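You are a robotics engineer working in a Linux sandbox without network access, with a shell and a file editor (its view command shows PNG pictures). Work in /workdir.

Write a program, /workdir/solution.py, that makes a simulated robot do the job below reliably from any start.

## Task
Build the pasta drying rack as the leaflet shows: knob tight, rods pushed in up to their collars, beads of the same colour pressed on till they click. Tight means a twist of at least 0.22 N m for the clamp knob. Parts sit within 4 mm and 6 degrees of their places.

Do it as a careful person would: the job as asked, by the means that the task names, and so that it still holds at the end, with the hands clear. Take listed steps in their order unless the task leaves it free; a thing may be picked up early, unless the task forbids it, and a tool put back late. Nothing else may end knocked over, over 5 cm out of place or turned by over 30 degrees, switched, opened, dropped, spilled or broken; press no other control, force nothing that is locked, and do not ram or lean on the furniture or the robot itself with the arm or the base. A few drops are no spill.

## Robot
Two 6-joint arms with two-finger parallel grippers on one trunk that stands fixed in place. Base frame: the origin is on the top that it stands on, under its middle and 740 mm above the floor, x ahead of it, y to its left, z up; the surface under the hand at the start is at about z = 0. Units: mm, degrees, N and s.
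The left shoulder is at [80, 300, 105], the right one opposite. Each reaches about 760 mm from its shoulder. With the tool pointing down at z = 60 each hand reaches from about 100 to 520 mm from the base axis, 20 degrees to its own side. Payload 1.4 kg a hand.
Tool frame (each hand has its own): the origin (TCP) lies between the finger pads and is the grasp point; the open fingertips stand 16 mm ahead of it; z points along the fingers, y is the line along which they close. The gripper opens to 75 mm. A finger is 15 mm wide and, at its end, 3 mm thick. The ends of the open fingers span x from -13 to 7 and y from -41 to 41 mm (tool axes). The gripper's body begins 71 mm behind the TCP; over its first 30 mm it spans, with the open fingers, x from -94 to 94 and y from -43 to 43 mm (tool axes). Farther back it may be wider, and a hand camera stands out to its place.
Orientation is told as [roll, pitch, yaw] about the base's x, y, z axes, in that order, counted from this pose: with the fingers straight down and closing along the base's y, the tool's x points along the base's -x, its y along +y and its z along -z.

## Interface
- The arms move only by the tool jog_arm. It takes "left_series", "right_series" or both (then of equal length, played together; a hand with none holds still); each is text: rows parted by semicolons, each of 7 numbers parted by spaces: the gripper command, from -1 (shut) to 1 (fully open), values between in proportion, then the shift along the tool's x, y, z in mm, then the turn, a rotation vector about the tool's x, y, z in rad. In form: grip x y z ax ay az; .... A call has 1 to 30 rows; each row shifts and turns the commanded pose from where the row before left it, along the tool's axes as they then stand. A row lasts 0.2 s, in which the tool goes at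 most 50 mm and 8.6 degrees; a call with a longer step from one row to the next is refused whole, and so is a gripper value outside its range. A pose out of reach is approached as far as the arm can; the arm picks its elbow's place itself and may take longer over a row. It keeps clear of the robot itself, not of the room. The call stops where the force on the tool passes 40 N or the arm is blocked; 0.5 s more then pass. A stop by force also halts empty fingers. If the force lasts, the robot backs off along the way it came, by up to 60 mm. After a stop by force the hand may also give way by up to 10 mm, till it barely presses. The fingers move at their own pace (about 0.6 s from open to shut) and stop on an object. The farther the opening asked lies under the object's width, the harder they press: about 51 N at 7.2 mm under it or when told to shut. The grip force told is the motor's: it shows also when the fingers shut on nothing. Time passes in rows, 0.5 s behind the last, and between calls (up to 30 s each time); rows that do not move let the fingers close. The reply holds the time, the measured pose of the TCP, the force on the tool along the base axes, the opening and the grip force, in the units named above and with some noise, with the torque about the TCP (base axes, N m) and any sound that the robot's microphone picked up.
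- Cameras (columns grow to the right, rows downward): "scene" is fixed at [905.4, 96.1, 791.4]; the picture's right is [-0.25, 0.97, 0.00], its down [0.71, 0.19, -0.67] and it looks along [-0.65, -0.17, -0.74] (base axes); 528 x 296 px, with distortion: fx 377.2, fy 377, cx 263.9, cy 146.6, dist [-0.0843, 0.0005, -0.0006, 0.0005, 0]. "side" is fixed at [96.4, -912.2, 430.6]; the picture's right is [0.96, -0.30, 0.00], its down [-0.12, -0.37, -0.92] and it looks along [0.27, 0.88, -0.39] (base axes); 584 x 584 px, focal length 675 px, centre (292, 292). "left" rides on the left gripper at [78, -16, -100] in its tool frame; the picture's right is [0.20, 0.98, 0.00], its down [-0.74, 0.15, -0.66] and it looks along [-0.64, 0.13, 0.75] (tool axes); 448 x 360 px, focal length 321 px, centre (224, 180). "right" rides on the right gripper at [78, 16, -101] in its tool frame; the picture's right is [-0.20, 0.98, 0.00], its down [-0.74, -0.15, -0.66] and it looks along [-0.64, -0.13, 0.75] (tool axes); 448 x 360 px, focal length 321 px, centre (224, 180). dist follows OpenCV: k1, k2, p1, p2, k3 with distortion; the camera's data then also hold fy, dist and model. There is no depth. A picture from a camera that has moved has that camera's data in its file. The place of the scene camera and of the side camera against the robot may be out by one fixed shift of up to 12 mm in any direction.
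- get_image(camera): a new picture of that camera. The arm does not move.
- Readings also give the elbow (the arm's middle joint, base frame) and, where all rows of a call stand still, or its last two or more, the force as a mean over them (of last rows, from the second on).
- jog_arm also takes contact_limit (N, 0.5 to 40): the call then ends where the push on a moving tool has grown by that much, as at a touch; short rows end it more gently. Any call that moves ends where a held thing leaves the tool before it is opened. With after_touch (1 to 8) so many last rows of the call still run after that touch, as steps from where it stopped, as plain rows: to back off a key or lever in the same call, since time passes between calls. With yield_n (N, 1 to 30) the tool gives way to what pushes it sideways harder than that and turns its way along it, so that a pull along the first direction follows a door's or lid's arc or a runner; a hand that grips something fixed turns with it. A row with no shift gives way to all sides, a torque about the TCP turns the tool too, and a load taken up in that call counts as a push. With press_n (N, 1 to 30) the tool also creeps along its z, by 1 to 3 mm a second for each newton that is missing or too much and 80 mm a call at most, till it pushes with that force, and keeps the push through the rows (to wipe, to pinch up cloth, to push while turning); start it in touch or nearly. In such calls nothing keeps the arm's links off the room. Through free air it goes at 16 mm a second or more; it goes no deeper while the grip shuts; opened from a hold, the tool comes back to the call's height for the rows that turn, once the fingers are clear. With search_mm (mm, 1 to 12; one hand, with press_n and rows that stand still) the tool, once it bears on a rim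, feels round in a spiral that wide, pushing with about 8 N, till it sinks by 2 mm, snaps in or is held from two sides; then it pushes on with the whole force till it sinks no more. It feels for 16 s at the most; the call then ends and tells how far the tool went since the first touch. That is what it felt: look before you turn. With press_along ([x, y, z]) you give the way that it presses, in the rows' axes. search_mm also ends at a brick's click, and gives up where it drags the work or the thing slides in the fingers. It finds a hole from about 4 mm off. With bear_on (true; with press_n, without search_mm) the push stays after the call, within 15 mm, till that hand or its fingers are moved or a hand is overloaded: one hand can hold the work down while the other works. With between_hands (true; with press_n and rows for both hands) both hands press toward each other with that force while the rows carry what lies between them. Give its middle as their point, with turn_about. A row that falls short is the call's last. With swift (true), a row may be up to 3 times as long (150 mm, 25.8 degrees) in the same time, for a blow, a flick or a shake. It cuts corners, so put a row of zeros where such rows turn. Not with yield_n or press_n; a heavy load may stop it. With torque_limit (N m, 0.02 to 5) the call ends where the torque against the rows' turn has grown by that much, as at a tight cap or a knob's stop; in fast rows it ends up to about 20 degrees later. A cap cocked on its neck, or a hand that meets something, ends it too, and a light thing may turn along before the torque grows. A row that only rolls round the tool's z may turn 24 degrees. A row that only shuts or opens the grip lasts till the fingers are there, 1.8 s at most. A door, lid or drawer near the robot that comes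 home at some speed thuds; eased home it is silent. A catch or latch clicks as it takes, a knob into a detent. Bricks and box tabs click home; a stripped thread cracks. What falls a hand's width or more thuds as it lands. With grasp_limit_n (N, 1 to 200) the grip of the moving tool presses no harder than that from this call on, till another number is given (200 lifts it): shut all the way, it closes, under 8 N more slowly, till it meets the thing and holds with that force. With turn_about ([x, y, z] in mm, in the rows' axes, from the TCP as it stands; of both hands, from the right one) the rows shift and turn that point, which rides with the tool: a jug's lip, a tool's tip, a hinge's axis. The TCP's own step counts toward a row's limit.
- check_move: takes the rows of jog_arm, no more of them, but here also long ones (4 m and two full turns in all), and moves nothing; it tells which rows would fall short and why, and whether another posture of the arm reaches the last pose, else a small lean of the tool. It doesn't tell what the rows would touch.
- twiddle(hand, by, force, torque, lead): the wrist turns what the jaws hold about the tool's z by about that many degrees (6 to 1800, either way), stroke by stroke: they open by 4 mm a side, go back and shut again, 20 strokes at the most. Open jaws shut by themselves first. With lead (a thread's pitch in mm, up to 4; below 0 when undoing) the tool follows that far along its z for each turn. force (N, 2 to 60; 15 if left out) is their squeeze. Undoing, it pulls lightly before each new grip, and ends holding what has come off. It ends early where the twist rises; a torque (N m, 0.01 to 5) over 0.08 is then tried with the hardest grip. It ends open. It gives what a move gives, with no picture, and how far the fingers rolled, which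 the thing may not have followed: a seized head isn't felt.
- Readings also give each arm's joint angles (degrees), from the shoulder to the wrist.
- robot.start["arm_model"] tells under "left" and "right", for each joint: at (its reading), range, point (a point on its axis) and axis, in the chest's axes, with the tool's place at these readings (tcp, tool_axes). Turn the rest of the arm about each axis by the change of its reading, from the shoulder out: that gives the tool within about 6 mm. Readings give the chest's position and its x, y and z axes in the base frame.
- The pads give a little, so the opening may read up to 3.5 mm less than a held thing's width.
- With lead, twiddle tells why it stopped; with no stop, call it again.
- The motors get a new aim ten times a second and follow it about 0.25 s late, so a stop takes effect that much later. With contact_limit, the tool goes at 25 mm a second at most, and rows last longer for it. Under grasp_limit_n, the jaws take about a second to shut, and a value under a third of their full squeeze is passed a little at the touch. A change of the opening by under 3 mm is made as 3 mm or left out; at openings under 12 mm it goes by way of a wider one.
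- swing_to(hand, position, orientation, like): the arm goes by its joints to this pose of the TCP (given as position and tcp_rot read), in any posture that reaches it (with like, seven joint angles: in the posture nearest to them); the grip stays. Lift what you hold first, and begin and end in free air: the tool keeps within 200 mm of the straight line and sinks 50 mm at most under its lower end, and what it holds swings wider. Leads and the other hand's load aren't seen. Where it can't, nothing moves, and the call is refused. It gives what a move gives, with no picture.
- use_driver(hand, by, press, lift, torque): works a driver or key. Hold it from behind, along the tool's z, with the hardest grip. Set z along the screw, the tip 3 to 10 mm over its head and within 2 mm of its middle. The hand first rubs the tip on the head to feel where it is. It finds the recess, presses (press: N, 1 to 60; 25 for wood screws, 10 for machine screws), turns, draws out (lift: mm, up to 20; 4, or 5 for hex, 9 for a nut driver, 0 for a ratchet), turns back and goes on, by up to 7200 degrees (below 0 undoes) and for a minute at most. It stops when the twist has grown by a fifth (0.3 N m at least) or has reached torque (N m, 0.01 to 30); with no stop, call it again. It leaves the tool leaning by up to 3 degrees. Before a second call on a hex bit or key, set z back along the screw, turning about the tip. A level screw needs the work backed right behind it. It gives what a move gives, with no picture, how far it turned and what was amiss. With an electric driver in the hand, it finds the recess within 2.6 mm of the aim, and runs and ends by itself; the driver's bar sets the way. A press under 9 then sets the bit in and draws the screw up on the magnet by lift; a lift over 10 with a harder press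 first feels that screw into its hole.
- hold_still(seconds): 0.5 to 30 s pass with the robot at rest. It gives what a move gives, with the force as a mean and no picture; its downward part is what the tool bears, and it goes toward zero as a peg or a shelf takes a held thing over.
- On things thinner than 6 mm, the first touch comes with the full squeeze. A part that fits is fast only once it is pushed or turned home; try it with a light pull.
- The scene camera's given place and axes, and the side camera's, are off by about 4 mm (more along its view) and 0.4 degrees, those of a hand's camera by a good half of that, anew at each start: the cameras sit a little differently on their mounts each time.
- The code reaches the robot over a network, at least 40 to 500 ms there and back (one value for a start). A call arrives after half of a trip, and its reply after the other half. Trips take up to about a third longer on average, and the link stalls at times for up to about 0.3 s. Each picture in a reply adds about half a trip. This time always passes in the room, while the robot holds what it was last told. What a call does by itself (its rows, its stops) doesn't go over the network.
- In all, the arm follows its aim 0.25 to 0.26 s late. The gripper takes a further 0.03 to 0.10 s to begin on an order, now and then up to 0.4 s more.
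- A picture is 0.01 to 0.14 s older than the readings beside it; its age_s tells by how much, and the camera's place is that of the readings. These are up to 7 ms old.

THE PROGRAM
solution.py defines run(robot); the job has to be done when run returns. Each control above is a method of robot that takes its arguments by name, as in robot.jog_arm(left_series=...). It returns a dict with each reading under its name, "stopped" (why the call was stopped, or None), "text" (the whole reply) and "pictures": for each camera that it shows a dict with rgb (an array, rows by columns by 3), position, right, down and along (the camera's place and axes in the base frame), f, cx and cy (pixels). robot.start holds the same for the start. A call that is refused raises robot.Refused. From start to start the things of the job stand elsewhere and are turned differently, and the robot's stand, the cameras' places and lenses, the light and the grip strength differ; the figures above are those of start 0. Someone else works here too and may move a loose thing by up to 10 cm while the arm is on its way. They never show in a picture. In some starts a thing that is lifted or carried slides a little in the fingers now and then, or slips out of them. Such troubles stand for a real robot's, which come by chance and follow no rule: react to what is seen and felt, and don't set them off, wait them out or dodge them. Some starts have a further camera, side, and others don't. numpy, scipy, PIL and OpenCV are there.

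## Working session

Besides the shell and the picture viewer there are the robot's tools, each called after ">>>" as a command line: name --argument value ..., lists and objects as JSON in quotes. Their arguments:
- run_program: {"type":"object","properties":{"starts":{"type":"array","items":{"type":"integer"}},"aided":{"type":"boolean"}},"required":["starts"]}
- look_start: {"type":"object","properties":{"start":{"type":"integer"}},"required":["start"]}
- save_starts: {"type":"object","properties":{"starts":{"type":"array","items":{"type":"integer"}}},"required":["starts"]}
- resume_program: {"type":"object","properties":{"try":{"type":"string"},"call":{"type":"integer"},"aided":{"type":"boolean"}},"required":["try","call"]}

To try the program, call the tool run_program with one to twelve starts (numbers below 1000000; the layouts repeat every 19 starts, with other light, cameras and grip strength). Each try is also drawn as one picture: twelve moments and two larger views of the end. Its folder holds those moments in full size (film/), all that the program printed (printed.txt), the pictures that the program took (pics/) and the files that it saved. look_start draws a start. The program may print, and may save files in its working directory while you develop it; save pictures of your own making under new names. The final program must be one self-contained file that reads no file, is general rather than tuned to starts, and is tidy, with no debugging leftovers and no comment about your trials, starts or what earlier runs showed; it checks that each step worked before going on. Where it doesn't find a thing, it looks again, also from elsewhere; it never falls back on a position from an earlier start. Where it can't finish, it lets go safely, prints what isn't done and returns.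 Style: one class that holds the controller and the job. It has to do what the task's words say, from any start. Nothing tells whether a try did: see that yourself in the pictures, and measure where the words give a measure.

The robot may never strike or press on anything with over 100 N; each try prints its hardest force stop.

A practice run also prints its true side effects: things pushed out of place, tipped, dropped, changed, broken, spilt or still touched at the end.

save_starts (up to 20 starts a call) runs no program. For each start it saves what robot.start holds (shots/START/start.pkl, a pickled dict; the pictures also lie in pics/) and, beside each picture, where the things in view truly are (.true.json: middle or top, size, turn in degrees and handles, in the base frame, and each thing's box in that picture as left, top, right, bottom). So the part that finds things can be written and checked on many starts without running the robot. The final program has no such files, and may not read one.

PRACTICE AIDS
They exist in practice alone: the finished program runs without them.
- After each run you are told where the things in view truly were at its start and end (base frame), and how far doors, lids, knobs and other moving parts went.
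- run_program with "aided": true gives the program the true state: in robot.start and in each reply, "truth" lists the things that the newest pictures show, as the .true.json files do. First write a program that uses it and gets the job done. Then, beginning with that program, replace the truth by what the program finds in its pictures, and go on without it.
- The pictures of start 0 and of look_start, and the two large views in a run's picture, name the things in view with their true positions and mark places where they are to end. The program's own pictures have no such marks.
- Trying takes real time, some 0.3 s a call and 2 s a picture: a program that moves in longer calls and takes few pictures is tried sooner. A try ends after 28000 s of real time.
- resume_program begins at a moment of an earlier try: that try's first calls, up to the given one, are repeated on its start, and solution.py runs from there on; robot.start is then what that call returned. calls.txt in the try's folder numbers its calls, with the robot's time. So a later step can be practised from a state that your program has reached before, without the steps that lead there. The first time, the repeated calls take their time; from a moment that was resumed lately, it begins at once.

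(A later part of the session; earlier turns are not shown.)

```bash
cd /workdir && cat src/e_see.py
```

```text
# ---------------------------------------------------------------- the controller and the job

MODEL_DOUBT, STRAY = doubt(0.2, 0.15), doubt(2, 0.5)
LEAST_MATCH, LEAST_WORTH = 0.45, 0.45
SURPRISE = 25.0
MOST_TROUBLE, GOOD_RACK, EASIEST_RACK = 40.0, 20.0, 10.0
FREE_FORCE, DRAG_FORCE, TIGHT = 5.0, 4.0, 0.46
STANDS = ("tray", "holder")
REGIONS = {"base": ((300, 0), 220), "tray": ((320, 230), 160), "holder": ((320, -300), 160), "leaflet": ((450, 0), 160)}


class RackBuilder:
    """Keeps one joint estimate of the arms' errors, the cameras and the parts, and builds the rack with it."""

    def __init__(self, robot):
        self.robot, self.random, self.swerve, self.guard = robot, np.random.default_rng(0), 0, SELF_GUARDS[0]
        self.spread, self.things, self.arms, self.fitted = np.zeros((0, 0)), {}, {}, set()
        for hand in HANDS:
            self.arms[hand] = new_arm(robot.start["arm_model"][hand], np.array(robot.start["chest position"]))
            self.arms[hand].slot = self.add_unknowns(np.diag(JOINT_DOUBTS.ravel() ** 2))
            self.arms[hand].shift_slot = self.add_unknowns(np.eye(3) * 40 ** 2)
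        self.read(robot.start)
        for hand, arm in self.arms.items():
            self.expect(hand, None, arm.reading, doubt(3, 50))
            arm.command = arm.reading
            arm.mount = inv(arm.reading) @ new_view(robot.start["pictures"][hand]).T
            self.add_thing(hand + " camera", new_shape())
            self.put(hand + " camera", hand, arm.mount, doubt(2.5, 0.25))
            self.add_thing(hand + " fingers", finger_outline())
            self.put(hand + " fingers", hand, np.eye(4), doubt(0.15, 0.1))
        self.add_thing("scene camera", new_shape())
        self.put("scene camera", None, new_view(robot.start["pictures"]["scene"]).T, doubt(9, 0.45))
        self.add_thing("mast", tube_shape((30, 0, 0), (-20, 0, 400), 45))
        self.put("mast", None, np.eye(4), doubt(0, 0))
        self.add_thing("tray", tray_shape(), 9)
        self.add_thing("holder", holder_shape(), 9)
        self.add_thing("leaflet", leaflet_shape(), 10, roughness=15)
        self.add_thing("base", base_shape(), 9)
        self.add_thing("post", post_shape(), 6)
        self.add_thing("beam", beam_shape(), 6)
        self.add_thing("disc", disc_shape())
        self.add_thing("knob", knob_shape())
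        for colour in HOLES:
            self.add_thing(colour + " rod", rod_shape(colour))
            self.add_thing(colour + " bead", bead_shape(colour))

    # ------------------------------------------------------------ the estimate

    def add_unknowns(self, spread):
        first = len(self.spread)
        self.spread = block_diag(self.spread, spread)
        return slice(first, len(self.spread))

    def add_thing(self, name, shape, step=4, roughness=1.0):
        """A search for the thing tries places a step apart; its freedom tells how it may move unnoticed."""
        self.things[name] = SimpleNamespace(shape=shape, step=step, roughness=roughness, parent=None, local=None, lost=False,
                                            misses=0, freedom=np.zeros((6, 6)), slot=self.add_unknowns(np.zeros((6, 6))))

    def known(self, name):
        thing = self.things[name]
        return thing.local is not None and not thing.lost and (thing.parent not in self.things or self.known(thing.parent))

    def put(self, name, parent, local, spread):
        """Starts a thing's estimate anew, as a pose on its parent (a hand, another thing or the table)."""
        thing = self.things[name]
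        thing.parent, thing.local, thing.lost = parent, local, False
        self.spread[thing.slot] = self.spread[:, thing.slot] = 0
        self.spread[thing.slot, thing.slot] = spread

    def put_lying(self, name, T, shift, turn, give=(0.3, 0.1)):
        """Starts the estimate of a thing that lies loose, with doubts about its place and its turn."""
        self.put(name, None, T, level_doubt(T, (shift, shift, give[0]), (give[1], give[1], turn)))
        self.things[name].freedom = level_doubt(T, (30, 30, 0.3), (0.1, 0.1, 12)) * (name not in STANDS)

    def loosen(self, name, spread):
        slot = self.things[name].slot
        self.spread[slot, slot] += spread

    def place(self, name):
        """Where a hand's tool or a thing truly is."""
        if name is None:
            return np.eye(4)
        if name in self.arms:
            return self.arms[name].true
        return self.place(self.things[name].parent) @ self.things[name].local

    def motions(self, name):
        """How a hand or thing moves in the base frame with each of the unknowns."""
        slopes = np.zeros((6, len(self.spread)))
        if name in self.arms:
            slopes[:, self.arms[name].slot] = self.arms[name].slopes
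            slopes[:3, self.arms[name].shift_slot] = np.eye(3)
        elif name is not None:
            slopes = self.motions(self.things[name].parent)
            slopes[:, self.things[name].slot] += adjoint(self.place(name))
        return slopes

    def slopes_between(self, frame, name):
        """How a thing moves against a frame with each of the unknowns, along its own axes."""
        return adjoint(inv(self.place(name))) @ (self.motions(name) - self.motions(frame))

    def spread_between(self, frame, name):
        slopes = self.slopes_between(frame, name)
        return slopes @ self.spread @ slopes.T

    def refresh(self, hand):
        arm = self.arms[hand]
        factors = error_factors(arm, arm.q)
        T, points, axes, _ = chain(arm, arm.q + (arm.errors * factors).sum(0))
        twists = np.radians(np.c_[np.cross(points + arm.shift, axes), axes].T)
        arm.true = shifted(T, arm.shift)
        arm.slopes = (twists[:, None] * factors).reshape(6, -1)

    def learn(self, slopes, information, pull):
        """One Kalman step; pull is the measured difference times its information."""
        shared = self.spread @ slopes.T
        gain = shared @ np.linalg.inv(np.eye(6) + information @ slopes @ shared)
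        change = gain @ pull
        self.spread = self.spread - gain @ information @ shared.T
        self.spread = (self.spread + self.spread.T) / 2
        for thing in self.things.values():
            if thing.local is not None:
                thing.local = nudge(thing.local, change[thing.slot])
        for hand, arm in self.arms.items():
            arm.errors = arm.errors + change[arm.slot].reshape(arm.errors.shape)
            arm.shift = arm.shift + change[arm.shift_slot]
            self.refresh(hand)

    def expect(self, name, frame, local, spread):
        """Takes it as measured that a thing lies at a pose in a frame."""
        information = np.linalg.inv(spread)
        miss = offset(self.place(name), self.place(frame) @ local)
        self.learn(self.slopes_between(frame, name), information, information @ miss)

    def attach(self, name, parent):
        """From now on the thing moves with this parent."""
        thing, change = self.things[name], np.eye(len(self.spread))
        change[thing.slot] = self.slopes_between(parent, name)
        thing.parent, thing.local = parent, inv(self.place(parent)) @ self.place(name)
        self.spread = change @ self.spread @ change.T

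    def note_posture(self, hand, reading, near):
        """Takes in a new reading of the tool; joints that have turned sit anew in their backlash."""
        arm = self.arms[hand]
        q = solve_joints(arm, reading, near)
        q = near if q is None else q
        turn = q - arm.q
        arm.play = np.clip(arm.play + turn / 0.15, -1, 1)
        kept = np.ones(len(self.spread))
        kept[arm.slot][-6:] = np.exp(-np.abs(turn) / 3)
        arm.errors[-1] *= kept[arm.slot][-6:]
        self.spread *= np.outer(kept, kept)
        self.spread[arm.slot, arm.slot] += np.diag((1 - kept[arm.slot] ** 2) * JOINT_DOUBTS.ravel() ** 2)
        arm.q, arm.reading = q, reading
        self.refresh(hand)

    def read(self, reply):
        for hand, arm in self.arms.items():
            self.note_posture(hand, tool_reading(reply, hand), np.array(reply[hand + "_joint angles"])[arm.joints])
            arm.gap, arm.force = reply[hand + "_finger_gap"], np.array(reply[hand + "_force"])
        return reply

    # ------------------------------------------------------------ seeing

    def picture(self, hand):
        view = new_view(self.robot.get_image(camera=hand)["pictures"][hand])
        arm, other = self.arms[hand], OTHER[hand]
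        view.camera, view.hand, view.reading, view.q = hand + " camera", hand, view.T @ inv(arm.mount), arm.q
        view.fingers, view.bodies = hand_shape(round(arm.gap), False), self.bodies(other, self.arms[other].q)
        return self.recall(view)

    def recall(self, view):
        """Sets the estimate to the posture in which a view was taken."""
        if view.hand:
            self.note_posture(view.hand, view.reading, view.q)
        view.T = self.place(view.camera)
        return view

    def holdings(self):
        return {arm.held: hand for hand, arm in self.arms.items() if arm.held}

    def solids(self, but=()):
        """The things' shapes and poses. A lost one still counts if it stood on another."""
        return [(thing.shape, self.place(name)) for name, thing in self.things.items()
                if name not in but and (self.known(name) or thing.parent) and thing.shape.solids]

    def blockers(self, view, name):
        """All that may hide a thing in a view."""
        if not self.things[name].shape.solids:
            return [(*body, 0.7) for body in self.solids()]
        own = [(view.fingers, view.T @ inv(self.things[view.camera].local))] if view.hand else []
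        return [(*body, 0.7) for body in self.solids([name]) + view.bodies + own]

    def track(self, view, name, guess=None, least=LEAST_MATCH, reach=12):
        """Fits a thing near its expected pose. Tells whether it is there, or None if the view doesn't show it."""
        thing, expected, spread = self.things[name], self.place(name), self.spread_between(view.camera, name)
        blockers = self.blockers(view, name)
        starts = [expected] if guess is None else [guess, expected]
        edges = outline(view, thing.shape, starts[0], blockers)
        if len(edges.points) < 20 or np.ptp(edges.pixels, axis=0).max() < 14:
            return None
        slopes = edge_slopes(view, expected, edges)
        blur = np.sqrt(((slopes @ spread) * slopes).sum(1).mean())
        room = 4 * spread + doubt(0.8, 0.6)
        if blur > 2.5 and guess is None:
            steps = self.random.multivariate_normal(np.zeros(6), spread * min(1, 8 / blur) ** 2, 5)
            starts += [nudge(starts[0], step) for step in steps]
        fit = best_fit(view, thing.shape, starts, expected, room, blockers, int(np.clip(3 + 2 * blur, 4, reach)))
        if fit and fit.match < 0.65 and name in SEATS:
            wider = STRAY + thing.freedom * bool(thing.parent)
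            starts = [nudge(expected, step) for step in self.random.multivariate_normal(np.zeros(6), wider, 40)]
            moved = best_fit(view, thing.shape, starts, expected, room + wider, blockers, 9)
            if moved and moved.match > max(fit.match + 0.15, 0.6) and moved.count > 0.6 * fit.count:
                fit, room = moved, room + wider
        if fit is None or fit.match < least:
            return False
        step = offset(expected, fit.T)
        noise = thing.roughness ** 2 * MODEL_DOUBT + sight_doubt(view, fit) + doubt(*0.1 * size_of(step))
        if surprise(step, spread + noise) > SURPRISE:
            if surprise(step, spread + noise + thing.freedom) < SURPRISE:
                self.loosen(name, thing.freedom)
            else:
                noise = noise + np.outer(step, step)
        soften = np.linalg.inv(np.eye(6) + fit.information @ noise)
        pull = (fit.information + np.linalg.inv(room)) @ step
        self.learn(self.slopes_between(view.camera, name), soften @ fit.information, soften @ pull)
        view.T, thing.lost = self.place(view.camera), False
        return True

    def ground(self, point, but=None):
        """The heights on which a thing at a point of the base frame may rest: two where it is near an edge."""
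        levels = []
        for name, top in (("base", BASE_TOP), ("tray", TRAY_TOP), ("holder", HOLDER_TOP)):
            if name != but and self.known(name):
                beyond = (np.abs(apply(inv(self.place(name)), point)) - self.things[name].shape.high)[:2].max()
                if beyond < -10:
                    return [top]
                levels += [top] * int(beyond < 10)
        return levels + [0.0]

    def judge(self, views, name, T, give):
        """How well the views show a thing that lies about at T, and its fit in each of them."""
        fits, shape, votes = [], self.things[name].shape, 0
        turn = 800 / np.linalg.norm(np.ptp(apply(T, shape.cloud)[:, :2], axis=0))
        for view in views:
            sway = adjoint(inv(T)) @ view.sway
            spread = sway @ self.spread @ sway.T + level_doubt(T, (6, 6, give[0]), (give[1], give[1], turn))
            blockers = self.blockers(view, name)
            fits.append(fit_edges(view, shape, T, T, spread, blockers, 9))
            votes += bore_vote(view, shape, fits[-1].T, blockers) if fits[-1] else 0
        shown = [fit for fit in fits if fit]
        if not shown:
            return 0, fits
        colours = np.concatenate([fit.colours for fit in shown])
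        worth = np.average([fit.match for fit in shown], weights=[fit.count for fit in shown]) + 0.2 * np.clip(votes, -1, 0)
        share = min(sum(fit.edges.share for fit in shown), 1)
        return worth * min(share / 0.3, 1) * share ** 0.15 * (1 - 0.5 * (1 - colours).sum() / (len(colours) + 3)), fits

    def guess_places(self, views, name, rest, centre, reach, levels, count):
        """The likeliest poses of a thing that lies in one way, on one of the levels, within reach of a centre."""
        thing, guesses = self.things[name], []
        for view, level in product(views, levels):
            if rest.level in (None, level):
                poses = [flat(0, 0, level, turn) @ rest.T for turn in rest.turns]
                guesses += [(score, T) for score, T in search_places(view, thing.shape, poses, centre, reach, thing.step)
                            if score > 0.08 and (len(levels) == 1 or level in self.ground(apply(T, thing.shape.centre), name))]
        guesses = [T for _, T in sorted(guesses, key=lambda guess: -guess[0])[:count]]
        return guesses + [turned(T, spin(Z, turn), apply(T, thing.shape.centre)) for T in guesses[:2] for turn in rest.twins]

    def find(self, views, name, centre, reach, levels=(0,), rests=None):
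        """Searches views for a thing that lies in its usual way or in one of the given ones; the best guesses are refitted."""
        rests = rests or rests_of(name)[:1]
        for view in views:
            view.sway = self.motions(self.recall(view).camera)
        verdicts, guesses = [], [(T, rest) for rest in rests for T in
                                 self.guess_places(views, name, rest, centre, reach, levels, 8 if rest is rests[0] else 4)]
        for _ in range(3):
            verdicts += [(*self.judge(views, name, T, rest.give), T, rest) for T, rest in guesses]
            verdicts.sort(key=lambda entry: (LEAST_WORTH + 0.015 * entry[3].give[0] - entry[0])
                          * sum(fit.count for fit in entry[1] if fit))
            guesses = [(slid(T, max(filter(None, fits), key=lambda fit: fit.match * fit.count).T), rest)
                       for worth, fits, T, rest in verdicts[:3] if worth]
        if not verdicts or verdicts[0][0] < LEAST_WORTH:
            return False
        _, fits, T, rest = verdicts[0]
        sightings = sorted(((view, inv(view.T) @ fit.T, fit.match * fit.count) for view, fit in zip(views, fits) if fit),
                           key=lambda sighting: -sighting[2])
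        self.put_lying(name, T, 30, 12, rest.give)
        for view, local, _ in sightings:
            self.track(self.recall(view), name, view.T @ local, reach=4)
        return True

    def behold(self, hand):
        """Takes a picture and improves the estimate by the near stands that it shows."""
        view = self.picture(hand)
        for name in filter(self.known, STANDS):
            if np.linalg.norm((self.place(name) - view.T)[:3, 3]) < 430:
                self.track(view, name)
        return view

    def look(self, hand, *names):
        """Takes a picture, follows the named things and those in the hands in it, and tells which it saw."""
        view = self.behold(hand)
        seen = {name: self.known(name) and self.track(view, name) for name in dict.fromkeys([*names, *self.holdings()])}
        for name in set(filter(seen.get, seen)) - self.fitted - {self.arms[OTHER[hand]].held}:
            if bore_vote(view, self.things[name].shape, self.place(name), self.blockers(view, name)) < -0.8:
                self.turn_about(name)
        return seen

    def turn_about(self, name):
        """A part has its bore at the other end than was thought."""
        thing = self.things[name]
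        thing.local, thing.lost = thing.local @ flat(0, 0, 0, 180), True
        if name in self.holdings():
            self.take_in_hand(self.holdings()[name], name)
        need(False, f"the {name} is the other way round")
```

```bash
cd /workdir && cat src/f_move.py src/g_find.py
```

```text
    # ------------------------------------------------------------ planning

    def aim(self, hand, T, near=None):
        """The joint readings at which the tool truly is at T, or None where that is out of reach."""
        arm = self.arms[hand]
        q = solve_joints(arm, shifted(T, -arm.shift), near)
        q = None if q is None else q - joint_errors(arm, q)
        return q if joint_room(arm, q) > 1.5 and q[2] > 12 else None

    def bodies(self, hand, q, gap=None):
        """The arm's foot and links and its gripper in a posture."""
        arm = self.arms[hand]
        T, _, _, links = chain(arm, q + joint_errors(arm, q))
        gripper = hand_shape(round(arm.gap if gap is None else gap))
        return [(shape, shifted(place, arm.shift)) for shape, place in (*zip(arm.links, links), (gripper, T))]

    def carried(self, name, hand):
        parent = self.things[name].parent
        return parent == hand or parent in self.things and self.carried(parent, hand)

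    def obstacles(self, hand, but=()):
        """All that an arm must keep clear of, but for the named things; of an arm that is named the foot stays."""
        bodies = self.solids([*but, *(name for name in self.things if self.carried(name, hand))])
        return bodies + self.bodies(OTHER[hand], self.arms[OTHER[hand]].q)[:1 if OTHER[hand] in but else None]

    def load(self, hand, T):
        """What the hand holds, with the tool at T."""
        held = self.arms[hand].held
        return [(self.things[held].shape, T @ self.things[held].local)] if held else []

    def clearance(self, hand, q, obstacles, limit, gap=None, load=True):
        """The least distance, up to the limit, of the arm and its load from the obstacles, the table and itself."""
        bodies = self.bodies(hand, q, gap)
        moving = bodies[-1:] + (self.load(hand, bodies[-1][1]) if load else [])
        T, _, _, links = chain(self.arms[hand], q)
        for own in zip(self.arms[hand].links[:2], links):
            limit = gap_between((bodies[-1][0], T), own, limit + self.guard) - self.guard
        for body in moving:
            limit = min(limit, apply(body[1], body[0].cloud)[:, 2].min())
        for body, own in product(moving[1:], bodies[:2]):
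            limit = gap_between(body, own, limit)
        for body, obstacle in product(moving + bodies[1:-1], obstacles):
            guard = min(body[0].guard, obstacle[0].guard)
            limit = gap_between(body, obstacle, limit + guard) - guard
        return limit

    def trouble(self, hand, poses, obstacles, gap):
        """How awkward it is to take the tool through the poses: 0 with room all round, infinite if it can't be."""
        arm, postures = self.arms[hand], [None]
        for T in poses:
            postures.append(self.aim(hand, T, postures[-1]))
            if postures[-1] is None:
                return np.inf
        room = min(joint_room(arm, q) for q in postures[1:])
        clear = min(self.clearance(hand, q, obstacles, 8, gap, False) for q in postures[1:])
        return np.inf if clear < 0.5 else max(12 - room, 0) ** 2 / 10 + (8 - clear) ** 2 / 5

    def route(self, hand, goal, margin):
        """Postures by which the arm gets to the goal posture clear of everything, or None."""
        arm, obstacles = self.arms[hand], self.obstacles(hand)
        ends = [self.clearance(hand, q, obstacles, margin) - 1.5 for q in (arm.q, goal)]
        if ends[1] < -5:
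            return None
        nodes = [arm.q, goal, (arm.q + goal) / 2]
        nodes += [q - (0, lift, 0, 0, 0, 0) for q in nodes for lift in (7, 15, 28)]
        nodes += [nodes[self.random.integers(len(nodes))] + self.random.normal(size=6) * (22, 14, 14, 18, 12, 30)
                  - (0, 12, 0, 0, 0, 0) for _ in range(70)]
        nodes = nodes[:2] + [q for q in nodes[2:] if joint_room(arm, q) > 4 and 20 < q[2] < 150 and q[1] > -60]
        scale = np.array([6, 6, 5, 3, 2.5, 2])
        cost = np.linalg.norm((np.array(nodes)[:, None] - nodes) * scale, axis=2) + 40
        free, tried = set(), set()
        while len(tried) < 150:
            lengths, before = dijkstra(cost, indices=0, return_predecessors=True)
            if not np.isfinite(lengths[1]):
                break
            way = [1]
            while way[0]:
                way.insert(0, before[way[0]])
            for a, b in zip(way, way[1:]):
                if (a, b) not in free:
                    tried.add((a, b))
                    if b > 1 and self.clearance(hand, nodes[b], obstacles, margin) < margin:
                        cost[b] = cost[:, b] = np.inf
                        break
                    steps = np.linspace(nodes[a], nodes[b], int(cost[a, b] / 16) + 2)[1:-1]
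                    needs = [min(margin, *(ends[i] + 0.12 * np.linalg.norm((q - nodes[i]) * scale) for i in (0, 1)))
                             for q in steps]
                    if any(self.clearance(hand, steps[i], obstacles, margin) < needs[i]
                           for i in self.random.permutation(len(steps))):
                        cost[a, b] = cost[b, a] = np.inf
                        break
                    free.add((a, b))
            else:
                return [nodes[i] for i in way]
        return None

    # ------------------------------------------------------------ moving

    def drive(self, ways, **options):
        """Leads each hand's command through its poses; the reply also tells whether all were played."""
        count, before = max(map(len, ways.values())), {hand: (self.arms[hand].q, self.aimed(hand)) for hand in ways}
        ways = {hand: [self.arms[hand].command, *poses, *poses[-1:] * (count - len(poses))] for hand, poses in ways.items()}
        for first in range(0, count, 30):
            parts = {hand: poses[first:first + 31] for hand, poses in ways.items()}
            series = {hand + "_series": ";".join(" ".join(f"{value:.5f}" for value in (self.arms[hand].grip, *offset(a, b)))
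                                                 for a, b in zip(poses, poses[1:])) for hand, poses in parts.items()}
            reply = self.read(self.robot.jog_arm(**series, **options))
            short = re.search(r"out of reach.*?row (\d+)", reply["text"])
            reply["done"] = not (reply["stopped"] or short)
            for hand, poses in parts.items():
                self.arms[hand].command = blend(*poses[int(short[1]) - 1:][:2], 0.5) if short else poses[-1]
            if not reply["done"]:
                break
        for hand, (q, aimed) in before.items():
            arm = self.arms[hand]
            if reply["done"]:
                arm.slack = np.where(np.abs(arm.q - q) > 0.08, FRICTION * np.sign(arm.q - q),
                                     np.clip(arm.slack + self.aimed(hand) - aimed, -FRICTION, FRICTION))
            else:
                self.take_stock(hand, reply["stopped"])
        for name, hand in self.holdings().items():
            if self.arms[hand].gap < self.arms[hand].width - 4:
                self.lose_hold(hand, name)
        return reply

    def take_stock(self, hand, stopped):
        """After a call that ended early. A stop sets the command to the tool's pose, and a free tool hangs under it."""
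        arm = self.arms[hand]
        arm.push = arm.slack = np.zeros(6)
        if stopped:
            arm.command = arm.reading
        elif np.linalg.norm(arm.force) < FREE_FORCE:
            arm.command = chain(arm, arm.q + arm.sag)[0]
        else:
            arm.push = self.aimed(hand) - arm.q - arm.sag

    def lose_hold(self, hand, name):
        """A part has left the jaws: it stays in its hole if it was far enough in, and else it has to be found again."""
        seat, self.arms[hand].held = SEATS[name], None
        if name in self.fitted or self.near_seat(name, seat.stays, 4):
            self.leave_in(name, 0 if seat.way[2] else self.short_of_seat(name))
        else:
            self.attach(name, None)
            self.things[name].lost = True
        need(False, f"the {name} slipped out of the fingers")

    def aimed(self, hand):
        """The joint angles that the arm is told to take."""
        arm = self.arms[hand]
        q = solve_joints(arm, arm.command, arm.q)
        return arm.q if q is None else q

    def pause(self, hand, rows=1, **options):
        return self.drive({hand: [self.arms[hand].command] * rows}, **options)

    def weigh(self, hand, share=0.6):
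        """Notes how the joints sag under their command; for a tool that hangs free.

        A lead far beyond any sag means that the robot has not taken over all of the rows."""
        arm = self.arms[hand]
        lead = self.aimed(hand) - arm.q - arm.slack - arm.push
        if np.abs(lead).max() > 3.5 and np.linalg.norm(arm.force) < FREE_FORCE:
            arm.command = chain(arm, arm.q + arm.sag + arm.slack + arm.push)[0]
        else:
            arm.sag = arm.sag + share * (np.clip(lead, -1.2, 1.2) - arm.sag)

    def swing(self, hand, postures):
        """Goes through postures, straight in the joints."""
        arm = self.arms[hand]
        steps = np.vstack([np.linspace(a, b, 12)[:-1] for a, b in zip(postures, postures[1:])] + postures[-1:])
        arm.push = np.zeros(6)
        reply = self.drive({hand: paced([arm.command] + [chain(arm, q)[0] for q in steps[1:]], 30 if arm.held else 45)})
        last = postures[-1] - postures[-2]
        arm.play = np.where(np.abs(last) > 1, np.sign(last), arm.play)
        arm.slack = FRICTION * arm.play
        self.refresh(hand)
        self.weigh(hand)
        return reply["done"]

    def travel(self, hand, T, margin=14.0):
        """Takes the tool to T on a free way."""
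        goal = self.aim(hand, T)
        way = None if goal is None else self.route(hand, goal, margin) or self.route(hand, goal, margin / 2)
        return way is not None and self.swing(hand, way)

    def commands(self, hand, poses, pace, force=(0, 0, 0), twist=(0, 0, 0), point=(0, 0, 0)):
        """The commands that take the tool straight through the poses in spite of the joints' friction and sag,
        and have it end pushing with a force and a twist at a point of the tool."""
        arm = self.arms[hand]
        postures = [arm.q]
        for T in paced([arm.true, *poses], pace):
            q = solve_joints(arm, shifted(T, -arm.shift), postures[-1])
            postures.append(postures[-1] if q is None else q - joint_errors(arm, q))
        slack, push, commands = arm.slack, flex(arm, postures[-1], force, twist, point), [arm.command]
        for before, q, share in zip(postures, postures[1:], np.linspace(0, 1, len(postures))[1:]):
            slack = np.clip(slack + 4 * (q - before), -FRICTION, FRICTION)
            lead = arm.sag + slack + arm.push + share * (push - arm.push)
            command = chain(arm, np.clip(q + lead, arm.limits[0] + 0.3, arm.limits[1] - 0.3))[0]
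            count = int(size_of(offset(commands[-1], command))[1] / max(pace / 5, 2)) + 1
            commands += [blend(commands[-1], command, part) for part in np.linspace(0, 1, count + 1)[1:]]
        arm.push = push
        return commands[1:]

    def move(self, hand, T, pace=15.0, force=(0, 0, 0), twist=(0, 0, 0), point=(0, 0, 0), **options):
        """Takes the tool straight to T."""
        return self.drive({hand: self.commands(hand, [T], pace, force, twist, point)}, **options)

    def settle(self, hand, goal, point=(0, 0, 0), within=1.0, tries=3, free=(0, 0, 0)):
        """Works a free tool on until a point of it is where it would be at the goal.

        A miss along the direction free counts for less."""
        for _ in range(tries):
            self.weigh(hand)
            miss = apply(self.place(hand), point) - apply(goal, point)
            if (np.linalg.norm(miss - 0.7 * (miss @ free) * np.asarray(free)) < within
                    and size_of(offset(self.place(hand), goal))[1] < 1.2 * within):
                return True
            if not self.move(hand, goal, 8)["done"]:
                break
        return False

    def set_gap(self, hand, gap, force=None):
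        self.arms[hand].grip = float(np.clip(2 * gap / FULL_GAP - 1, -1, 1))
        return self.pause(hand, **({"grasp_limit_n": force} if force else {}))

    def go_see(self, hand, points, distance, toward=None, lean=10.0, row=115, extra=()):
        """Takes the camera to where it has the points in sight, as near as may be to the wished direction.

        The arm also keeps clear of the extra bodies."""
        arm, points = self.arms[hand], np.atleast_2d(points)
        middle, mount = points.mean(0), self.things[hand + " camera"].local
        toward = self.swerve + (bearing(arm, middle) if toward is None else toward)
        sight = unit((0, (row - 180) / 321, 1))
        obstacles, failures = self.obstacles(hand), 0
        blockers = [(*body, 0) for body in obstacles if gap_between(body, (POINT, pose(middle)), 12) >= 12]
        choices = sorted(product((0, 12, -12, 25, -25, 45, -45, 70, -70), (0, 10, -10, 20, 32), (1, 1.15, 0.87, 1.35)),
                         key=lambda c: abs(c[0]) + 1.3 * abs(c[1]) + 90 * abs(c[2] - 1))
        for turn, more, scale in choices:
            R = heading(toward + turn, lean + more)
            T = pose(middle - R @ apply(mount, scale * distance * sight), R)
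            q = self.aim(hand, T)
            if (q is not None and q[1] > -50 and self.clearance(hand, q, [*obstacles, *extra], 18) >= 18
                    and hidden((T @ mount)[:3, 3], points, blockers).mean() < 0.3):
                if self.travel(hand, T):
                    return True
                failures += 1
                if failures > 3:
                    break
        return False

    def go_home(self, hand, margin, turn=-10):
        goal = self.lookout(hand, turn)
        if np.abs(goal - self.arms[hand].q).max() < 5:
            return True
        way = self.route(hand, goal, margin)
        return way is not None and self.swing(hand, way)

    def park(self, hand, turn=-10):
        """Takes a hand up and back; the other one makes way for it if need be."""
        for margin in (14, 7, 3):
            if self.go_home(hand, margin, turn) or self.go_home(OTHER[hand], margin) and self.go_home(hand, margin, turn):
                return
        need(False, f"the {hand} hand found no way back")

    def make_room(self, hand, goal=None):
        """Parks the other hand, unless it holds something; it turns away where this one's goal is on its side."""
        other = self.arms[OTHER[hand]]
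        if not other.held:
            self.park(OTHER[hand], -95 if goal is not None and goal[1, 3] / other.foot[1] > 0.5 else -10)

    # ------------------------------------------------------------ finding the things

    def lookout(self, hand, turn):
        """A posture high up and near the arm's foot, turned toward the other arm."""
        arm = self.arms[hand]
        turn *= -np.sign(arm.foot[1])
        return solve_joints(arm, pose(arm.foot + spin(Z, turn) @ (190, 0, 205), heading(turn, 11)))

    def scene_shot(self):
        """A picture of the fixed camera, and the bodies of the arms in it."""
        return (self.robot.get_image(camera="scene")["pictures"]["scene"],
                [body for hand, arm in self.arms.items() for body in self.bodies(hand, arm.q)])

    def overview(self, shots):
        view = new_view(patched(shots))
        view.camera, view.hand, view.bodies = "scene camera", None, []
        return view

    def look_round(self):
        """Lifts the hands and turns them over the table. Gives the fixed camera's view and each hand's views."""
        shots, views = [self.scene_shot()], {hand: [] for hand in HANDS}
        for hand, arm in self.arms.items():
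            if arm.reading[2, 3] < 190:
                self.move(hand, pose((*arm.reading[:2, 3], 230), heading(0, 28)), 30)
            self.swing(hand, [arm.q, self.lookout(hand, -25)])
        for hand, arm in self.arms.items():
            for turn in (58, 30, 0):
                self.swing(hand, [arm.q, self.lookout(hand, turn - abs(self.swerve) / 3)])
                views[hand].append(self.picture(hand))
                if turn == 58:
                    shots.append(self.scene_shot())
        return self.overview(shots), views

    def survey(self):
        """Finds the trays, the leaflet and the parts, and learns the arms' errors on the way."""
        overview, views = self.look_round()
        self.take_bearings(overview, views)
        self.locate("tray")
        self.put("post", "tray", pose(TRAY_POCKET), doubt(0, 0))
        self.things["post"].lost = True  # the hands keep clear of the pocket till the post is found
        self.locate("holder")
        self.locate("base")
        rods = self.views_of("right", self.place("holder"), ((None, 5, 0, 0), (50, 15, 0, 0), (-35, 15, 0, 0)))
        parts = self.views_of("left", self.place("tray"), ((None, 5, -30, 0), (-50, 15, 0, -40), (20, 15, 40, 0)))
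        self.find_parts(rods, parts, [overview, *views["left"]])

    def views_of(self, hand, T, ways):
        views = []
        for toward, lean, x, y in ways:
            if self.go_see(hand, apply(T, (x, y, 20)), 285, toward, lean, 140):
                views.append(self.picture(hand))
        return views

    def take_bearings(self, overview, views):
        for name in ("base", "tray", "holder"):
            self.find([overview], name, *REGIONS[name])
        for hand in HANDS:
            names = [name for name in ("base", "tray") if self.known(name)]
            need(names, "neither the base nor the tray shows in the overview")
            for view in views[hand]:
                self.track(self.recall(view), hand + " fingers")
            tilt = pose(R=search_tilt(views[hand], [(self.things[name].shape, self.place(name)) for name in names]))
            guesses = [{name: inv(view.T @ tilt) @ self.place(name) for name in names} for view in views[hand]]
            for view, guess in zip(views[hand], guesses):
                for name in names:
                    self.track(self.recall(view), name, view.T @ guess[name], 0.6)
        both = views["left"] + views["right"]
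        for name, region in REGIONS.items():
            if not self.known(name):
                self.find(both, name, *region)

    def find_parts(self, rods, parts, afar):
        holder = self.place("holder")
        in_holder = new_rest(RESTS["rod"][0].T[2, 3], yaw_of(holder) + np.array([-3, 0, 3]))
        for colour in HOLES:
            self.find(rods, colour + " rod", holder[:3, 3], 100, [HOLDER_TOP], [in_holder])
        self.confirm(rods, "holder")
        for name in ("beam", *(colour + " bead" for colour in HOLES), "disc", "knob"):
            self.find(parts, name, self.place("tray")[:3, 3], 140, [TRAY_TOP])
        self.confirm(parts, "tray")
        if not self.find([*parts, *afar[1:]], "post", self.place("post")[:3, 3], 6, [TRAY_TOP]):
            self.find([*parts, *afar], "post", self.place("tray")[:3, 3], 130, [TRAY_TOP])

    def confirm(self, views, name):
        """Improves a stand's estimate by near views, and searches them anew if most of them disagree with it."""
        seen = [self.track(self.recall(view), name) for view in views]
        if seen.count(False) > seen.count(True):
            self.find(views, name, self.place(name)[:3, 3], 50)

    def search_at(self, views, name, spot, reach):
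        """Searches views for a thing that lies near a spot in any way."""
        levels = {level for step in grid(*[(-reach, 0, reach)] * 2, 0) for level in self.ground(spot + step, name)}
        rests = rests_of(name)
        if name == "base" and self.things[name].local is not None:
            rests = [new_rest(0, yaw_of(self.place(name)) + np.arange(-80, 90, 10), level=0)]
        return self.find(views, name, spot, reach, sorted(levels | {0}), rests)

    def locate(self, name):
        """Searches for a thing whose place isn't known: where it was last, and from there on over the whole table."""
        thing = self.things[name]
        if self.known(name):
            return
        last = self.place(name if thing.local is not None else "tray" if self.known("tray") else "right")[:3, 3] * (1, 1, 0)
        if name == "base" and self.fitted:
            for hand in set(HANDS) - set(self.holdings().values()):
                self.park(hand)
            if self.search_at([self.overview([self.scene_shot()])], name, last, 130):
                return
        spots = sorted(grid(range(150, 620, 150), range(-450, 451, 150), 0), key=lambda spot: np.linalg.norm(spot - last))
        for spot in [last, *spots]:
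            hands = sorted(HANDS, key=lambda hand: (bool(self.arms[hand].held), np.linalg.norm(self.arms[hand].foot - spot)))
            for hand in hands:
                self.make_room(hand)
                if self.go_see(hand, spot + 20 * Z, 320, None, 5, 130):
                    views = [self.behold(hand)]
                    if self.search_at(views, name, spot, 150) and (name not in SEATS or self.look_closer(hand, views, name)):
                        return
                    break
        need(False, f"the {name} is nowhere to be seen")

    def look_closer(self, hand, views, name):
        """Makes sure of a part that has just been found, and of how it lies, from another side."""
        thing, first = self.things[name], self.place(name)
        middle = apply(first, thing.shape.centre)
        if self.go_see(hand, middle, 190 + thing.shape.radius, bearing(self.arms[hand], middle) + 35, 15, 125):
            thing.lost = True
            return self.search_at([*views, self.behold(hand)], name, first[:3, 3], 30)
        return True
```

```bash
cd /workdir && cat src/h_hands.py src/i_fit.py
```

```text
    # ------------------------------------------------------------ choosing grasps

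    def handiest(self, hand, ways, obstacles, gap, limit):
        """Of several ways, each a list of the tool's poses, the cost and the number of the easiest under a limit."""
        best = (limit, None)
        for cost, i in sorted((strain(self.arms[hand], way[0]), i) for i, way in enumerate(ways)):
            if cost >= best[0]:
                break
            best = min(best, (cost + self.trouble(hand, ways[i], obstacles, gap), i), key=lambda choice: choice[0])
        return best

    def best_seat(self, hand, name, grasp, limit=np.inf, parent=None, obstacles=None):
        """Of the seated poses that look the same, the cost of the easiest for a part held so, and that pose."""
        seat = SEATS[name]
        parent = self.place(seat.parent) if parent is None else parent
        if obstacles is None:
            obstacles = self.obstacles(hand, [name, OTHER[hand], seat.parent, "beam", "disc"])
        seats = [seat.local @ same for same in kind_of(name).sames]
        ways = [[parent @ shifted(local, -back * seat.way) @ grasp for back in np.linspace(0, seat.over + HOVER, 3)]
                for local in seats]
        cost, i = self.handiest(hand, ways, obstacles, width_in(name, grasp) + 6, limit)
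        return (np.inf, None) if i is None else (cost, seats[i])

    def best_reach(self, hand, name, lying, grasp, limit=np.inf):
        """Of the grasps that are alike on a part that lies so, the cost of the easiest, and that grasp."""
        kind = kind_of(name)
        tools = [lying @ same @ grasp for same in kind.sames]
        ways = [[T, T @ pose(-APPROACH / 2 * Z), T @ pose(-APPROACH * Z), shifted(T, LIFT * Z)] for T in tools]
        obstacles = self.obstacles(hand, [name, OTHER[hand]])
        cost, i = self.handiest(hand, ways, obstacles, width_in(name, grasp) + kind.opening, limit)
        return (np.inf, None) if i is None else (cost, kind.sames[i] @ grasp)

    def plan_grasp(self, name):
        """The hand and the tool's pose on a part by which it is best taken from where it lies to its seat."""
        kind, best = kind_of(name), (MOST_TROUBLE, None, None)
        for (rank, grasp), hand in product(enumerate(kind.grasps), kind.hands):
            cost = 0.7 * rank + 2 * kind.hands.index(hand)
            cost += self.best_seat(hand, name, grasp, best[0] - cost)[0]
            more, grasp = self.best_reach(hand, name, self.place(name), grasp, best[0] - cost)
            if grasp is not None:
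                best = (cost + more, hand, grasp)
        return best[1:]

    def free_rests(self, name, near):
        """Poses in which a part could lie on the table or the tray clear of all else, nearest to a point first."""
        shape, others = self.things[name].shape, self.solids([name])
        spots = sorted(grid(np.arange(140, 540, 35), np.arange(-400, 401, 35), 0), key=lambda spot: np.linalg.norm(spot - near))
        for spot, rest in product(spots, [rests_of(name)[i] for i in kind_of(name).lays]):
            for turn in range(0, 360, 15) if len(rest.turns) + len(rest.twins) > 1 else [0]:
                T = flat(*spot, turn) @ rest.T
                corners = apply(T, grid(*np.array([shape.low, shape.high]).T))
                levels = {level for corner in corners for level in self.ground(corner)}
                if levels in ({0}, {TRAY_TOP}):
                    T = shifted(T, levels.pop() * Z)
                    if all(gap_between((shape, shifted(T, 25 * Z)), body, 18) >= 18
                           and (body[0].paint == PAINTS.index("tray") or gap_between((shape, T), body, 18) >= 18)
                           for body in others):
                        yield T

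    def laying_pose(self, hand, name, grasp, rest, limit):
        """The pose in which a hand that holds a part so can let go of it for it to come to a rest, or None."""
        shape = self.things[name].shape
        for tilt in kind_of(name).tilts:
            askew = turned(grasp, spin(grasp[:3, 1], tilt), shape.centre)
            _, laid = self.best_reach(hand, name, shifted(rest, 0.2 * abs(tilt) * Z), askew, limit)
            if laid is not None:
                T = rest @ laid @ inv(grasp)
                return shifted(T, (apply(rest, shape.cloud)[:, 2].min() - apply(T, shape.cloud)[:, 2].min()) * Z)
        return None

    def takes_of(self, name):
        """The pairs of a hand and a grasp by which a part is held or can be taken where it lies, easiest first."""
        if name in self.holdings():
            return [(self.holdings()[name], inv(self.things[name].local))]
        choices = [(*self.best_reach(hand, name, self.place(name), grasp, MOST_TROUBLE / 2), hand)
                   for hand, grasp in product(HANDS, kind_of(name).holds)]
        return [(hand, grasp) for _, grasp, hand in sorted(choices, key=lambda choice: choice[0]) if grasp is not None]

    def lay_anew(self, name, gives):
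        """Lays a part down so that it can then be taken by one of the given pairs of a hand and a grasp."""
        takes = self.takes_of(name)
        need(gives and takes, f"no hand can move the {name}")
        near = 300 * X + 0.7 * Y * np.mean([self.arms[hand].foot[1] for hand in {takes[0][0], *kind_of(name).hands[:1]}])
        for limit, count in ((8, 400), (MOST_TROUBLE / 2, 1500)):
            for rest in islice(self.free_rests(name, near), count):
                if any(self.best_reach(other, name, rest, give, limit)[1] is not None for other, give in gives):
                    for hand, grasp in takes[:5]:
                        T = self.laying_pose(hand, name, grasp, rest, limit)
                        if T is not None:
                            if name not in self.holdings():
                                self.pick(hand, name, grasp)
                            return self.lay(hand, name, T, rest)
        need(False, f"there is no room to turn the {name} round")

    # ------------------------------------------------------------ handling

    def take_in_hand(self, hand, name):
        """The jaws have centred the part and squared it."""
        kind, arm, local = kind_of(name), self.arms[hand], inv(self.place(hand)) @ self.place(name)
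        for axis in kind.axes:
            direction = local[:3, :3] @ axis
            square = direction * ((0, 1, 0) if abs(direction[1]) > 0.7 else (1, 0, 1))
            local = turned(local, align(direction, square), np.zeros(3))
        spread = adjoint(inv(local))
        self.put(name, hand, shifted(local, -Y * local[1, 3]), spread @ doubt((1.5, 0.3, 1.5), (0.8, 2, 0.8)) @ spread.T)
        self.things[name].freedom = spread @ doubt((6, 0.5, 6), (1.5, 8, 1.5)) @ spread.T
        arm.held, arm.width = name, arm.gap

    def see_or_lose(self, hand, name):
        """Looks at a part. One that doesn't show where it should counts as lost, or else at first the rack under it."""
        thing, seen = self.things[name], self.look(hand, *self.rack_with(name))[name]
        thing.misses = thing.misses + 1 if seen is False else 0
        if thing.misses > 2 and name in self.fitted and name not in (SEATS[part].parent for part in self.fitted):
            self.fitted.remove(name)
            self.attach(name, None)
        if seen is False:
            self.things["base" if name in self.fitted else name].lost = True
            need(False, f"the {name} is not where it was")
        return seen

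    def rack_with(self, name):
        """The things to look at along with a part."""
        return ["base", *filter(self.fitted.__contains__, ("post", "beam")), name] if name in self.fitted else [name]

    def grip(self, hand, name, grasp):
        """Goes to a part and shuts the jaws on it."""
        arm, width = self.arms[hand], width_in(name, grasp)
        self.make_room(hand, self.place(name))
        self.set_gap(hand, width + kind_of(name).opening)
        need(self.travel(hand, self.place(name) @ grasp @ pose(-APPROACH * Z)), f"there is no way to the {name}")
        for back in (18, 0):
            self.see_or_lose(hand, name)
            self.weigh(hand)
            self.move(hand, self.place(name) @ grasp @ pose(-back * Z), 8)
        self.settle(hand, self.place(name) @ grasp, within=1.3)
        self.set_gap(hand, 0)
        if abs(arm.gap - width + 1) > 3.5:
            self.set_gap(hand, width + kind_of(name).opening)
            self.move(hand, self.place(hand) @ pose(-APPROACH * Z), 10)
            self.see_or_lose(hand, name)
            self.things[name].lost = name not in self.fitted
            need(False, f"the jaws missed the {name}")
        self.take_in_hand(hand, name)

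    def pick(self, hand, name, grasp):
        self.grip(hand, name, grasp)
        self.move(hand, shifted(self.place(hand), LIFT * Z), 8)
        self.look(hand)

    def let_go(self, hand, opening):
        """Ends any push, opens the jaws so much wider and draws the tool back along the fingers."""
        arm = self.arms[hand]
        arm.held = None
        self.move(hand, self.place(hand))
        self.set_gap(hand, arm.gap + opening)
        self.move(hand, self.place(hand) @ pose(-45 * Z), 10)

    def tool_for(self, name, T):
        """Where the tool must be for the part in its jaws to be at T."""
        return T @ inv(self.things[name].local)

    def lay(self, hand, name, T, rest):
        """Sets a part down at T and lets it come to its rest."""
        self.make_room(hand, T)
        need(self.travel(hand, self.tool_for(name, shifted(T, LIFT * Z))), f"there is no way to lay the {name} down")
        self.look(hand)
        self.move(hand, self.tool_for(name, shifted(T, 4 * Z)), 8)
        self.weigh(hand)
        self.move(hand, self.tool_for(name, shifted(T, -2 * Z)), 3)
        self.put_lying(name, rest, 4, 3)
        self.let_go(hand, kind_of(name).opening)
        self.see_or_lose(hand, name)

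    def fetch(self, name):
        """Gets a part into a hand that can take it to its seat; where no hand can, it is laid down anew first."""
        kind, hand = kind_of(name), self.holdings().get(name)
        if hand and self.best_seat(hand, name, inv(self.things[name].local))[0] < MOST_TROUBLE:
            return hand
        self.locate(name)
        if hand or self.plan_grasp(name)[0] is None:
            gives = list(product(kind.hands, kind.grasps))
            costs = np.array([self.best_seat(other, name, grasp)[0] for other, grasp in gives])
            self.lay_anew(name, list(compress(gives, costs < np.clip(costs.min() + 3, 9, MOST_TROUBLE / 2))))
        hand, grasp = self.plan_grasp(name)
        need(hand, f"no hand can take the {name}")
        self.pick(hand, name, grasp)
        return hand

    # ------------------------------------------------------------ fitting a part

    def off_seat(self, name):
        """Where a part's tip is against its seat, in its parent's axes."""
        seat = SEATS[name]
        return apply(inv(self.place(seat.parent)) @ self.place(name), seat.tip) - apply(seat.local, seat.tip)

    def short_of_seat(self, name):
        return -self.off_seat(name) @ SEATS[name].way

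    def near_seat(self, name, short, aside):
        return self.short_of_seat(name) < short and np.linalg.norm(np.cross(self.off_seat(name), SEATS[name].way)) < aside

    def way_in(self, name):
        """The direction in which a part goes to its seat."""
        return self.place(SEATS[name].parent)[:3, :3] @ SEATS[name].way

    def leave_in(self, name, short=0.0):
        """Notes that a part sits on its parent, so far short of its seat, and may slide there."""
        seat = SEATS[name]
        self.fitted.add(name)
        self.put(name, seat.parent, shifted(seat.local, -short * seat.way), kind_of(name).play)
        self.things[name].freedom = doubt(20 * np.abs(seat.way), 0)

    def renew_rack(self, but=None):
        """Finds the base if it is lost, and sets its estimate back on the table and the post's and beam's into their seats."""
        self.locate("base")
        self.loosen("base", doubt(1, (1, 1, 0.5)))
        T = self.place("base")
        self.expect("base", None, flat(*T[:2, 3], 0, yaw_of(T)), doubt((50, 50, 0.2), (0.05, 0.05, 50)))
        for name in self.fitted & {"post", "beam"} - {but}:
            yaw = np.clip(yaw_of(self.things[name].local), -3, 3)
            self.put(name, SEATS[name].parent, SEATS[name].local @ flat(0, 0, 0, yaw), kind_of(name).play)
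            self.things[name].freedom = doubt(0, 0)

    def allow_for_play(self):
        """Work on the rods rocks the rack and turns the beam in its play."""
        if "knob" in self.fitted:
            self.loosen("base", doubt((0.4, 0.4, 0.1), (0.4, 0.4, 0.2)))
            self.loosen("beam", doubt(0.1, (0.1, 0.1, 0.8)))

    def tool_at(self, name, local, back, aside=0):
        """The tool's pose with its part a length back from the seat."""
        seat = SEATS[name]
        return self.tool_for(name, self.place(seat.parent) @ shifted(local, aside - back * seat.way))

    def bring(self, name):
        """Takes a part to just before its seat. Gives the hand, and the seat as it suits that hand."""
        self.renew_rack()
        hand = self.fetch(name)
        self.make_room(hand)
        _, local = self.best_seat(hand, name, inv(self.things[name].local))
        need(local is not None and self.travel(hand, self.tool_at(name, local, SEATS[name].over + HOVER)),
             f"there is no way to the seat of the {name}")
        return hand, local

    def take_hold(self, name, better=()):
        """Takes hold of a part that is in its hole, by one of the better grasps if it can. Gives the hand and the seat."""
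        kind, seat = kind_of(name), SEATS[name]
        choices = [(*self.best_reach(hand, name, self.place(name), grasp), hand, 0.7 * rank)
                   for (rank, grasp), hand in product(enumerate([*better, *kind.grasps]), kind.hands)]
        _, grasp, hand, _ = min(choices, key=lambda choice: choice[0] + choice[3])
        need(grasp is not None, f"the {name} is out of reach")
        self.allow_for_play()
        self.grip(hand, name, grasp)
        self.expect(name, seat.parent, shifted(seat.local, -self.short_of_seat(name) * seat.way),
                    doubt(0.5 + 20 * np.abs(seat.way), 1 + 50 * np.abs(seat.way)))
        return hand, seat.local

    def watch(self, hand, name, local):
        """Posts the other hand's camera where it sees the parent while the part goes in."""
        seat, extra = SEATS[name], []
        for back in np.linspace(0, seat.over, 3):
            T = self.tool_at(name, local, back)
            q = self.aim(hand, T)
            extra += self.load(hand, T) + ([] if q is None else self.bodies(hand, q))
        points, distance, toward, lean = seat.watch
        toward *= np.sign(self.arms[hand].foot[1])
        self.go_see(OTHER[hand], apply(self.place(seat.parent), points), distance, toward, lean, 125, extra)

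    def sight(self, hand, name):
        """Looks at a held part and its parent with both hands' cameras. The beam may stand in for the parent."""
        parent = SEATS[name].parent
        self.allow_for_play()
        seen = [self.look(eye, *self.rack_with(parent), name) for eye in (OTHER[hand], hand)]
        if not any(view.get(other) for view in seen for other in {parent} | self.fitted & {"beam"}):
            self.things["base"].lost = True
            need(False, f"the {parent} is not where it was")
        need(any(view[name] for view in seen), f"the {name} does not show in the fingers")

    def advance(self, hand, name, local, probe, aside):
        """Takes a part in as deep as the probe. Tells whether it has kept up with the hand's command."""
        back = SEATS[name].depth - probe
        self.move(hand, self.tool_at(name, local, back, aside), 3 if probe < 30 else 6)
        if self.short_of_seat(name) < back + 4.5 and probe < 30 and back:
            self.sight(hand, name)
        return self.short_of_seat(name) < back + 4.5

    def line_up(self, hand, name, local, aside):
        """Takes a held part's tip to just before its hole, or so far aside of that."""
        seat = SEATS[name]
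        self.sight(hand, name)
        self.weigh(hand)
        for _ in range(3):
            self.move(hand, self.tool_at(name, local, seat.depth + 3.5, aside), 4)
            self.weigh(hand)
            if np.linalg.norm(np.cross(seat.way, self.off_seat(name) - aside)) < 1.2:
                break

    def enter(self, hand, name, local):
        """Finds the way in for a held part: straight on, or else by rubbing it on the rim, here and there."""
        seat = SEATS[name]
        if seat.over > seat.depth:
            self.sight(hand, name)
            self.move(hand, self.tool_at(name, local, seat.depth + 10), 6)
        for attempt, aside in enumerate([0, 0, 0, *3 * ring(seat.way, 4)]):
            self.line_up(hand, name, local, aside)
            if attempt:
                self.move(hand, self.tool_at(name, local, seat.depth, aside), 3)
                self.rub(hand, name, 2 if seat.way[2] else 1.5, 2.5)
                aside = self.off_seat(name) + self.short_of_seat(name) * seat.way
            if self.advance(hand, name, local, seat.probes[0], aside) and self.near_seat(name, seat.depth, 7):
                tip, along = adjoint(pose(seat.tip)), np.abs(seat.way @ local[:3, :3])
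                self.expect(name, seat.parent, shifted(local, -self.short_of_seat(name) * seat.way),
                            tip @ doubt(0.7 + 50 * along, 50) @ tip.T)
                return
            self.move(hand, self.tool_at(name, local, seat.depth + 9, aside), 5)
        need(False, f"the {name} found no way in")

    def rub(self, hand, name, force, reach=0.0):
        """Presses a caught part on lightly and sweeps its tip to and fro, in a new direction each time, so that it slips in.

        The sweeps just overcome the friction and go on by the reach; meanwhile the part wiggles about its way."""
        arm, way = self.arms[hand], self.way_in(name)
        tip, (first, second), poses = apply(self.things[name].local, SEATS[name].tip), ring(way, 4)[:2], []
        for turn in np.r_[0, np.linspace(0, np.pi, 57)]:
            side = np.sin(8 * turn) * (np.cos(turn) * first + np.sin(turn) * second)
            arm.push = flex(arm, arm.q, force * (way + 1.1 * side), point=tip)
            wiggle = spin(way, SEATS[name].wiggle * np.sin(19 * turn))
            T = turned(chain(arm, arm.q + arm.sag + arm.push)[0], wiggle, apply(arm.reading, tip))
            poses.append(shifted(T, reach * side))
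        self.drive({hand: poses})
        self.loosen("base", doubt((1.5, 1.5, 0), (0, 0, 0.7)))

    def work_in(self, hand, name, local):
        """Takes an entered part on, stage by stage. Where it catches or binds, it is eased back and lined up anew."""
        seat = SEATS[name]
        for before, probe in zip(seat.probes, seat.probes[1:]):
            caught, attempt = probe < 30, 0
            while self.short_of_seat(name) > seat.depth - probe and not self.advance(hand, name, local, probe, 0):
                attempt += 1
                need(attempt < 8, f"the {name} is stuck in its hole")
                back = seat.depth - before + 2 if caught else self.short_of_seat(name) + 2
                aside = self.random.normal(size=2) @ ring(seat.way, 4)[:2] * 0.3 * (attempt - 1)
                self.move(hand, self.tool_at(name, local, back, aside), 4)
                if attempt % 2 == 0 or not caught:
                    self.sight(hand, name)
                    self.move(hand, self.tool_at(name, local, back, aside), 4)
                if caught:
                    self.weigh(hand)
                    self.move(hand, self.tool_at(name, local, back - 3, aside), 3)
                    self.rub(hand, name, min(1 + 0.25 * attempt, 2))

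    def insert(self, name):
        """Gets a part into its hole, as deep as it goes without a push. Gives the hand and the seat."""
        entered = name in self.fitted
        hand, local = self.take_hold(name) if entered else self.bring(name)
        self.watch(hand, name, local)
        if not entered:
            self.enter(hand, name, local)
        self.work_in(hand, name, local)
        return hand, local

    def push_home(self, hand, local):
        """Pushes the part in a hand home, checks that it is, and lets go."""
        name = self.arms[hand].held
        for more in (0, 1, 2):
            self.move(hand, self.tool_at(name, local, 0), 5, (SEATS[name].force + more) * self.way_in(name))
            self.sight(hand, name)
            if self.short_of_seat(name) < 2:
                break
        need(self.short_of_seat(name) < 3, f"the {name} did not go home")
        self.release(hand)

    def release(self, hand, short=0.0):
        """Lets go of a part that sits so far short of its seat."""
        name = self.arms[hand].held
        self.leave_in(name, short)
        self.let_go(hand, kind_of(name).opening)

    def is_home(self, name):
        """Looks whether a fitted part sits in its seat."""
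        self.renew_rack(name)
        self.allow_for_play()
        self.loosen(name, doubt(3 * np.abs(SEATS[name].way), 0))
        for hand in kind_of(name).hands:
            self.make_room(hand)
            if self.go_see(hand, apply(self.place(name), -20 * SEATS[name].way), 240, None, 20):
                if self.see_or_lose(hand, name):
                    return self.short_of_seat(name) < 3
        need(False, f"the {name} can't be seen in its seat")

    def fit(self, name):
        if name not in self.fitted or not self.is_home(name):
            self.push_home(*self.insert(name))

    def draw_off(self, hand, name):
        """Draws a part back from its seat in short steps, which keep the pull light. Tells whether it came."""
        stalls = 0
        while self.short_of_seat(name) < SEATS[name].over + HOVER - 5 and stalls < 3:
            before = self.short_of_seat(name)
            self.move(hand, shifted(self.place(hand), -10 * self.way_in(name)), 5)
            stalls += self.short_of_seat(name) < before + 4
        return stalls < 3

    def recover(self):
        """After a failed attempt: ends any push, draws a loose part off its seat and takes the hands off the rack."""
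        self.drive({hand: self.commands(hand, [self.place(hand)], 10) for hand in HANDS})
        for name, hand in self.holdings().items():
            seat = SEATS[name]
            if name not in self.fitted and self.near_seat(name, seat.over + 5, 25):
                if self.near_seat(name, min(seat.stays, seat.depth - 3), 6) or not self.draw_off(hand, name) and seat.stays > 0:
                    self.fitted.add(name)
        for hand, arm in self.arms.items():
            if arm.held in self.fitted:
                self.release(hand, max(self.short_of_seat(arm.held), 0))
            elif not arm.held and self.clearance(hand, arm.q, self.solids(), 8) < 8:
                self.let_go(hand, 18 * (arm.grip == -1))
```

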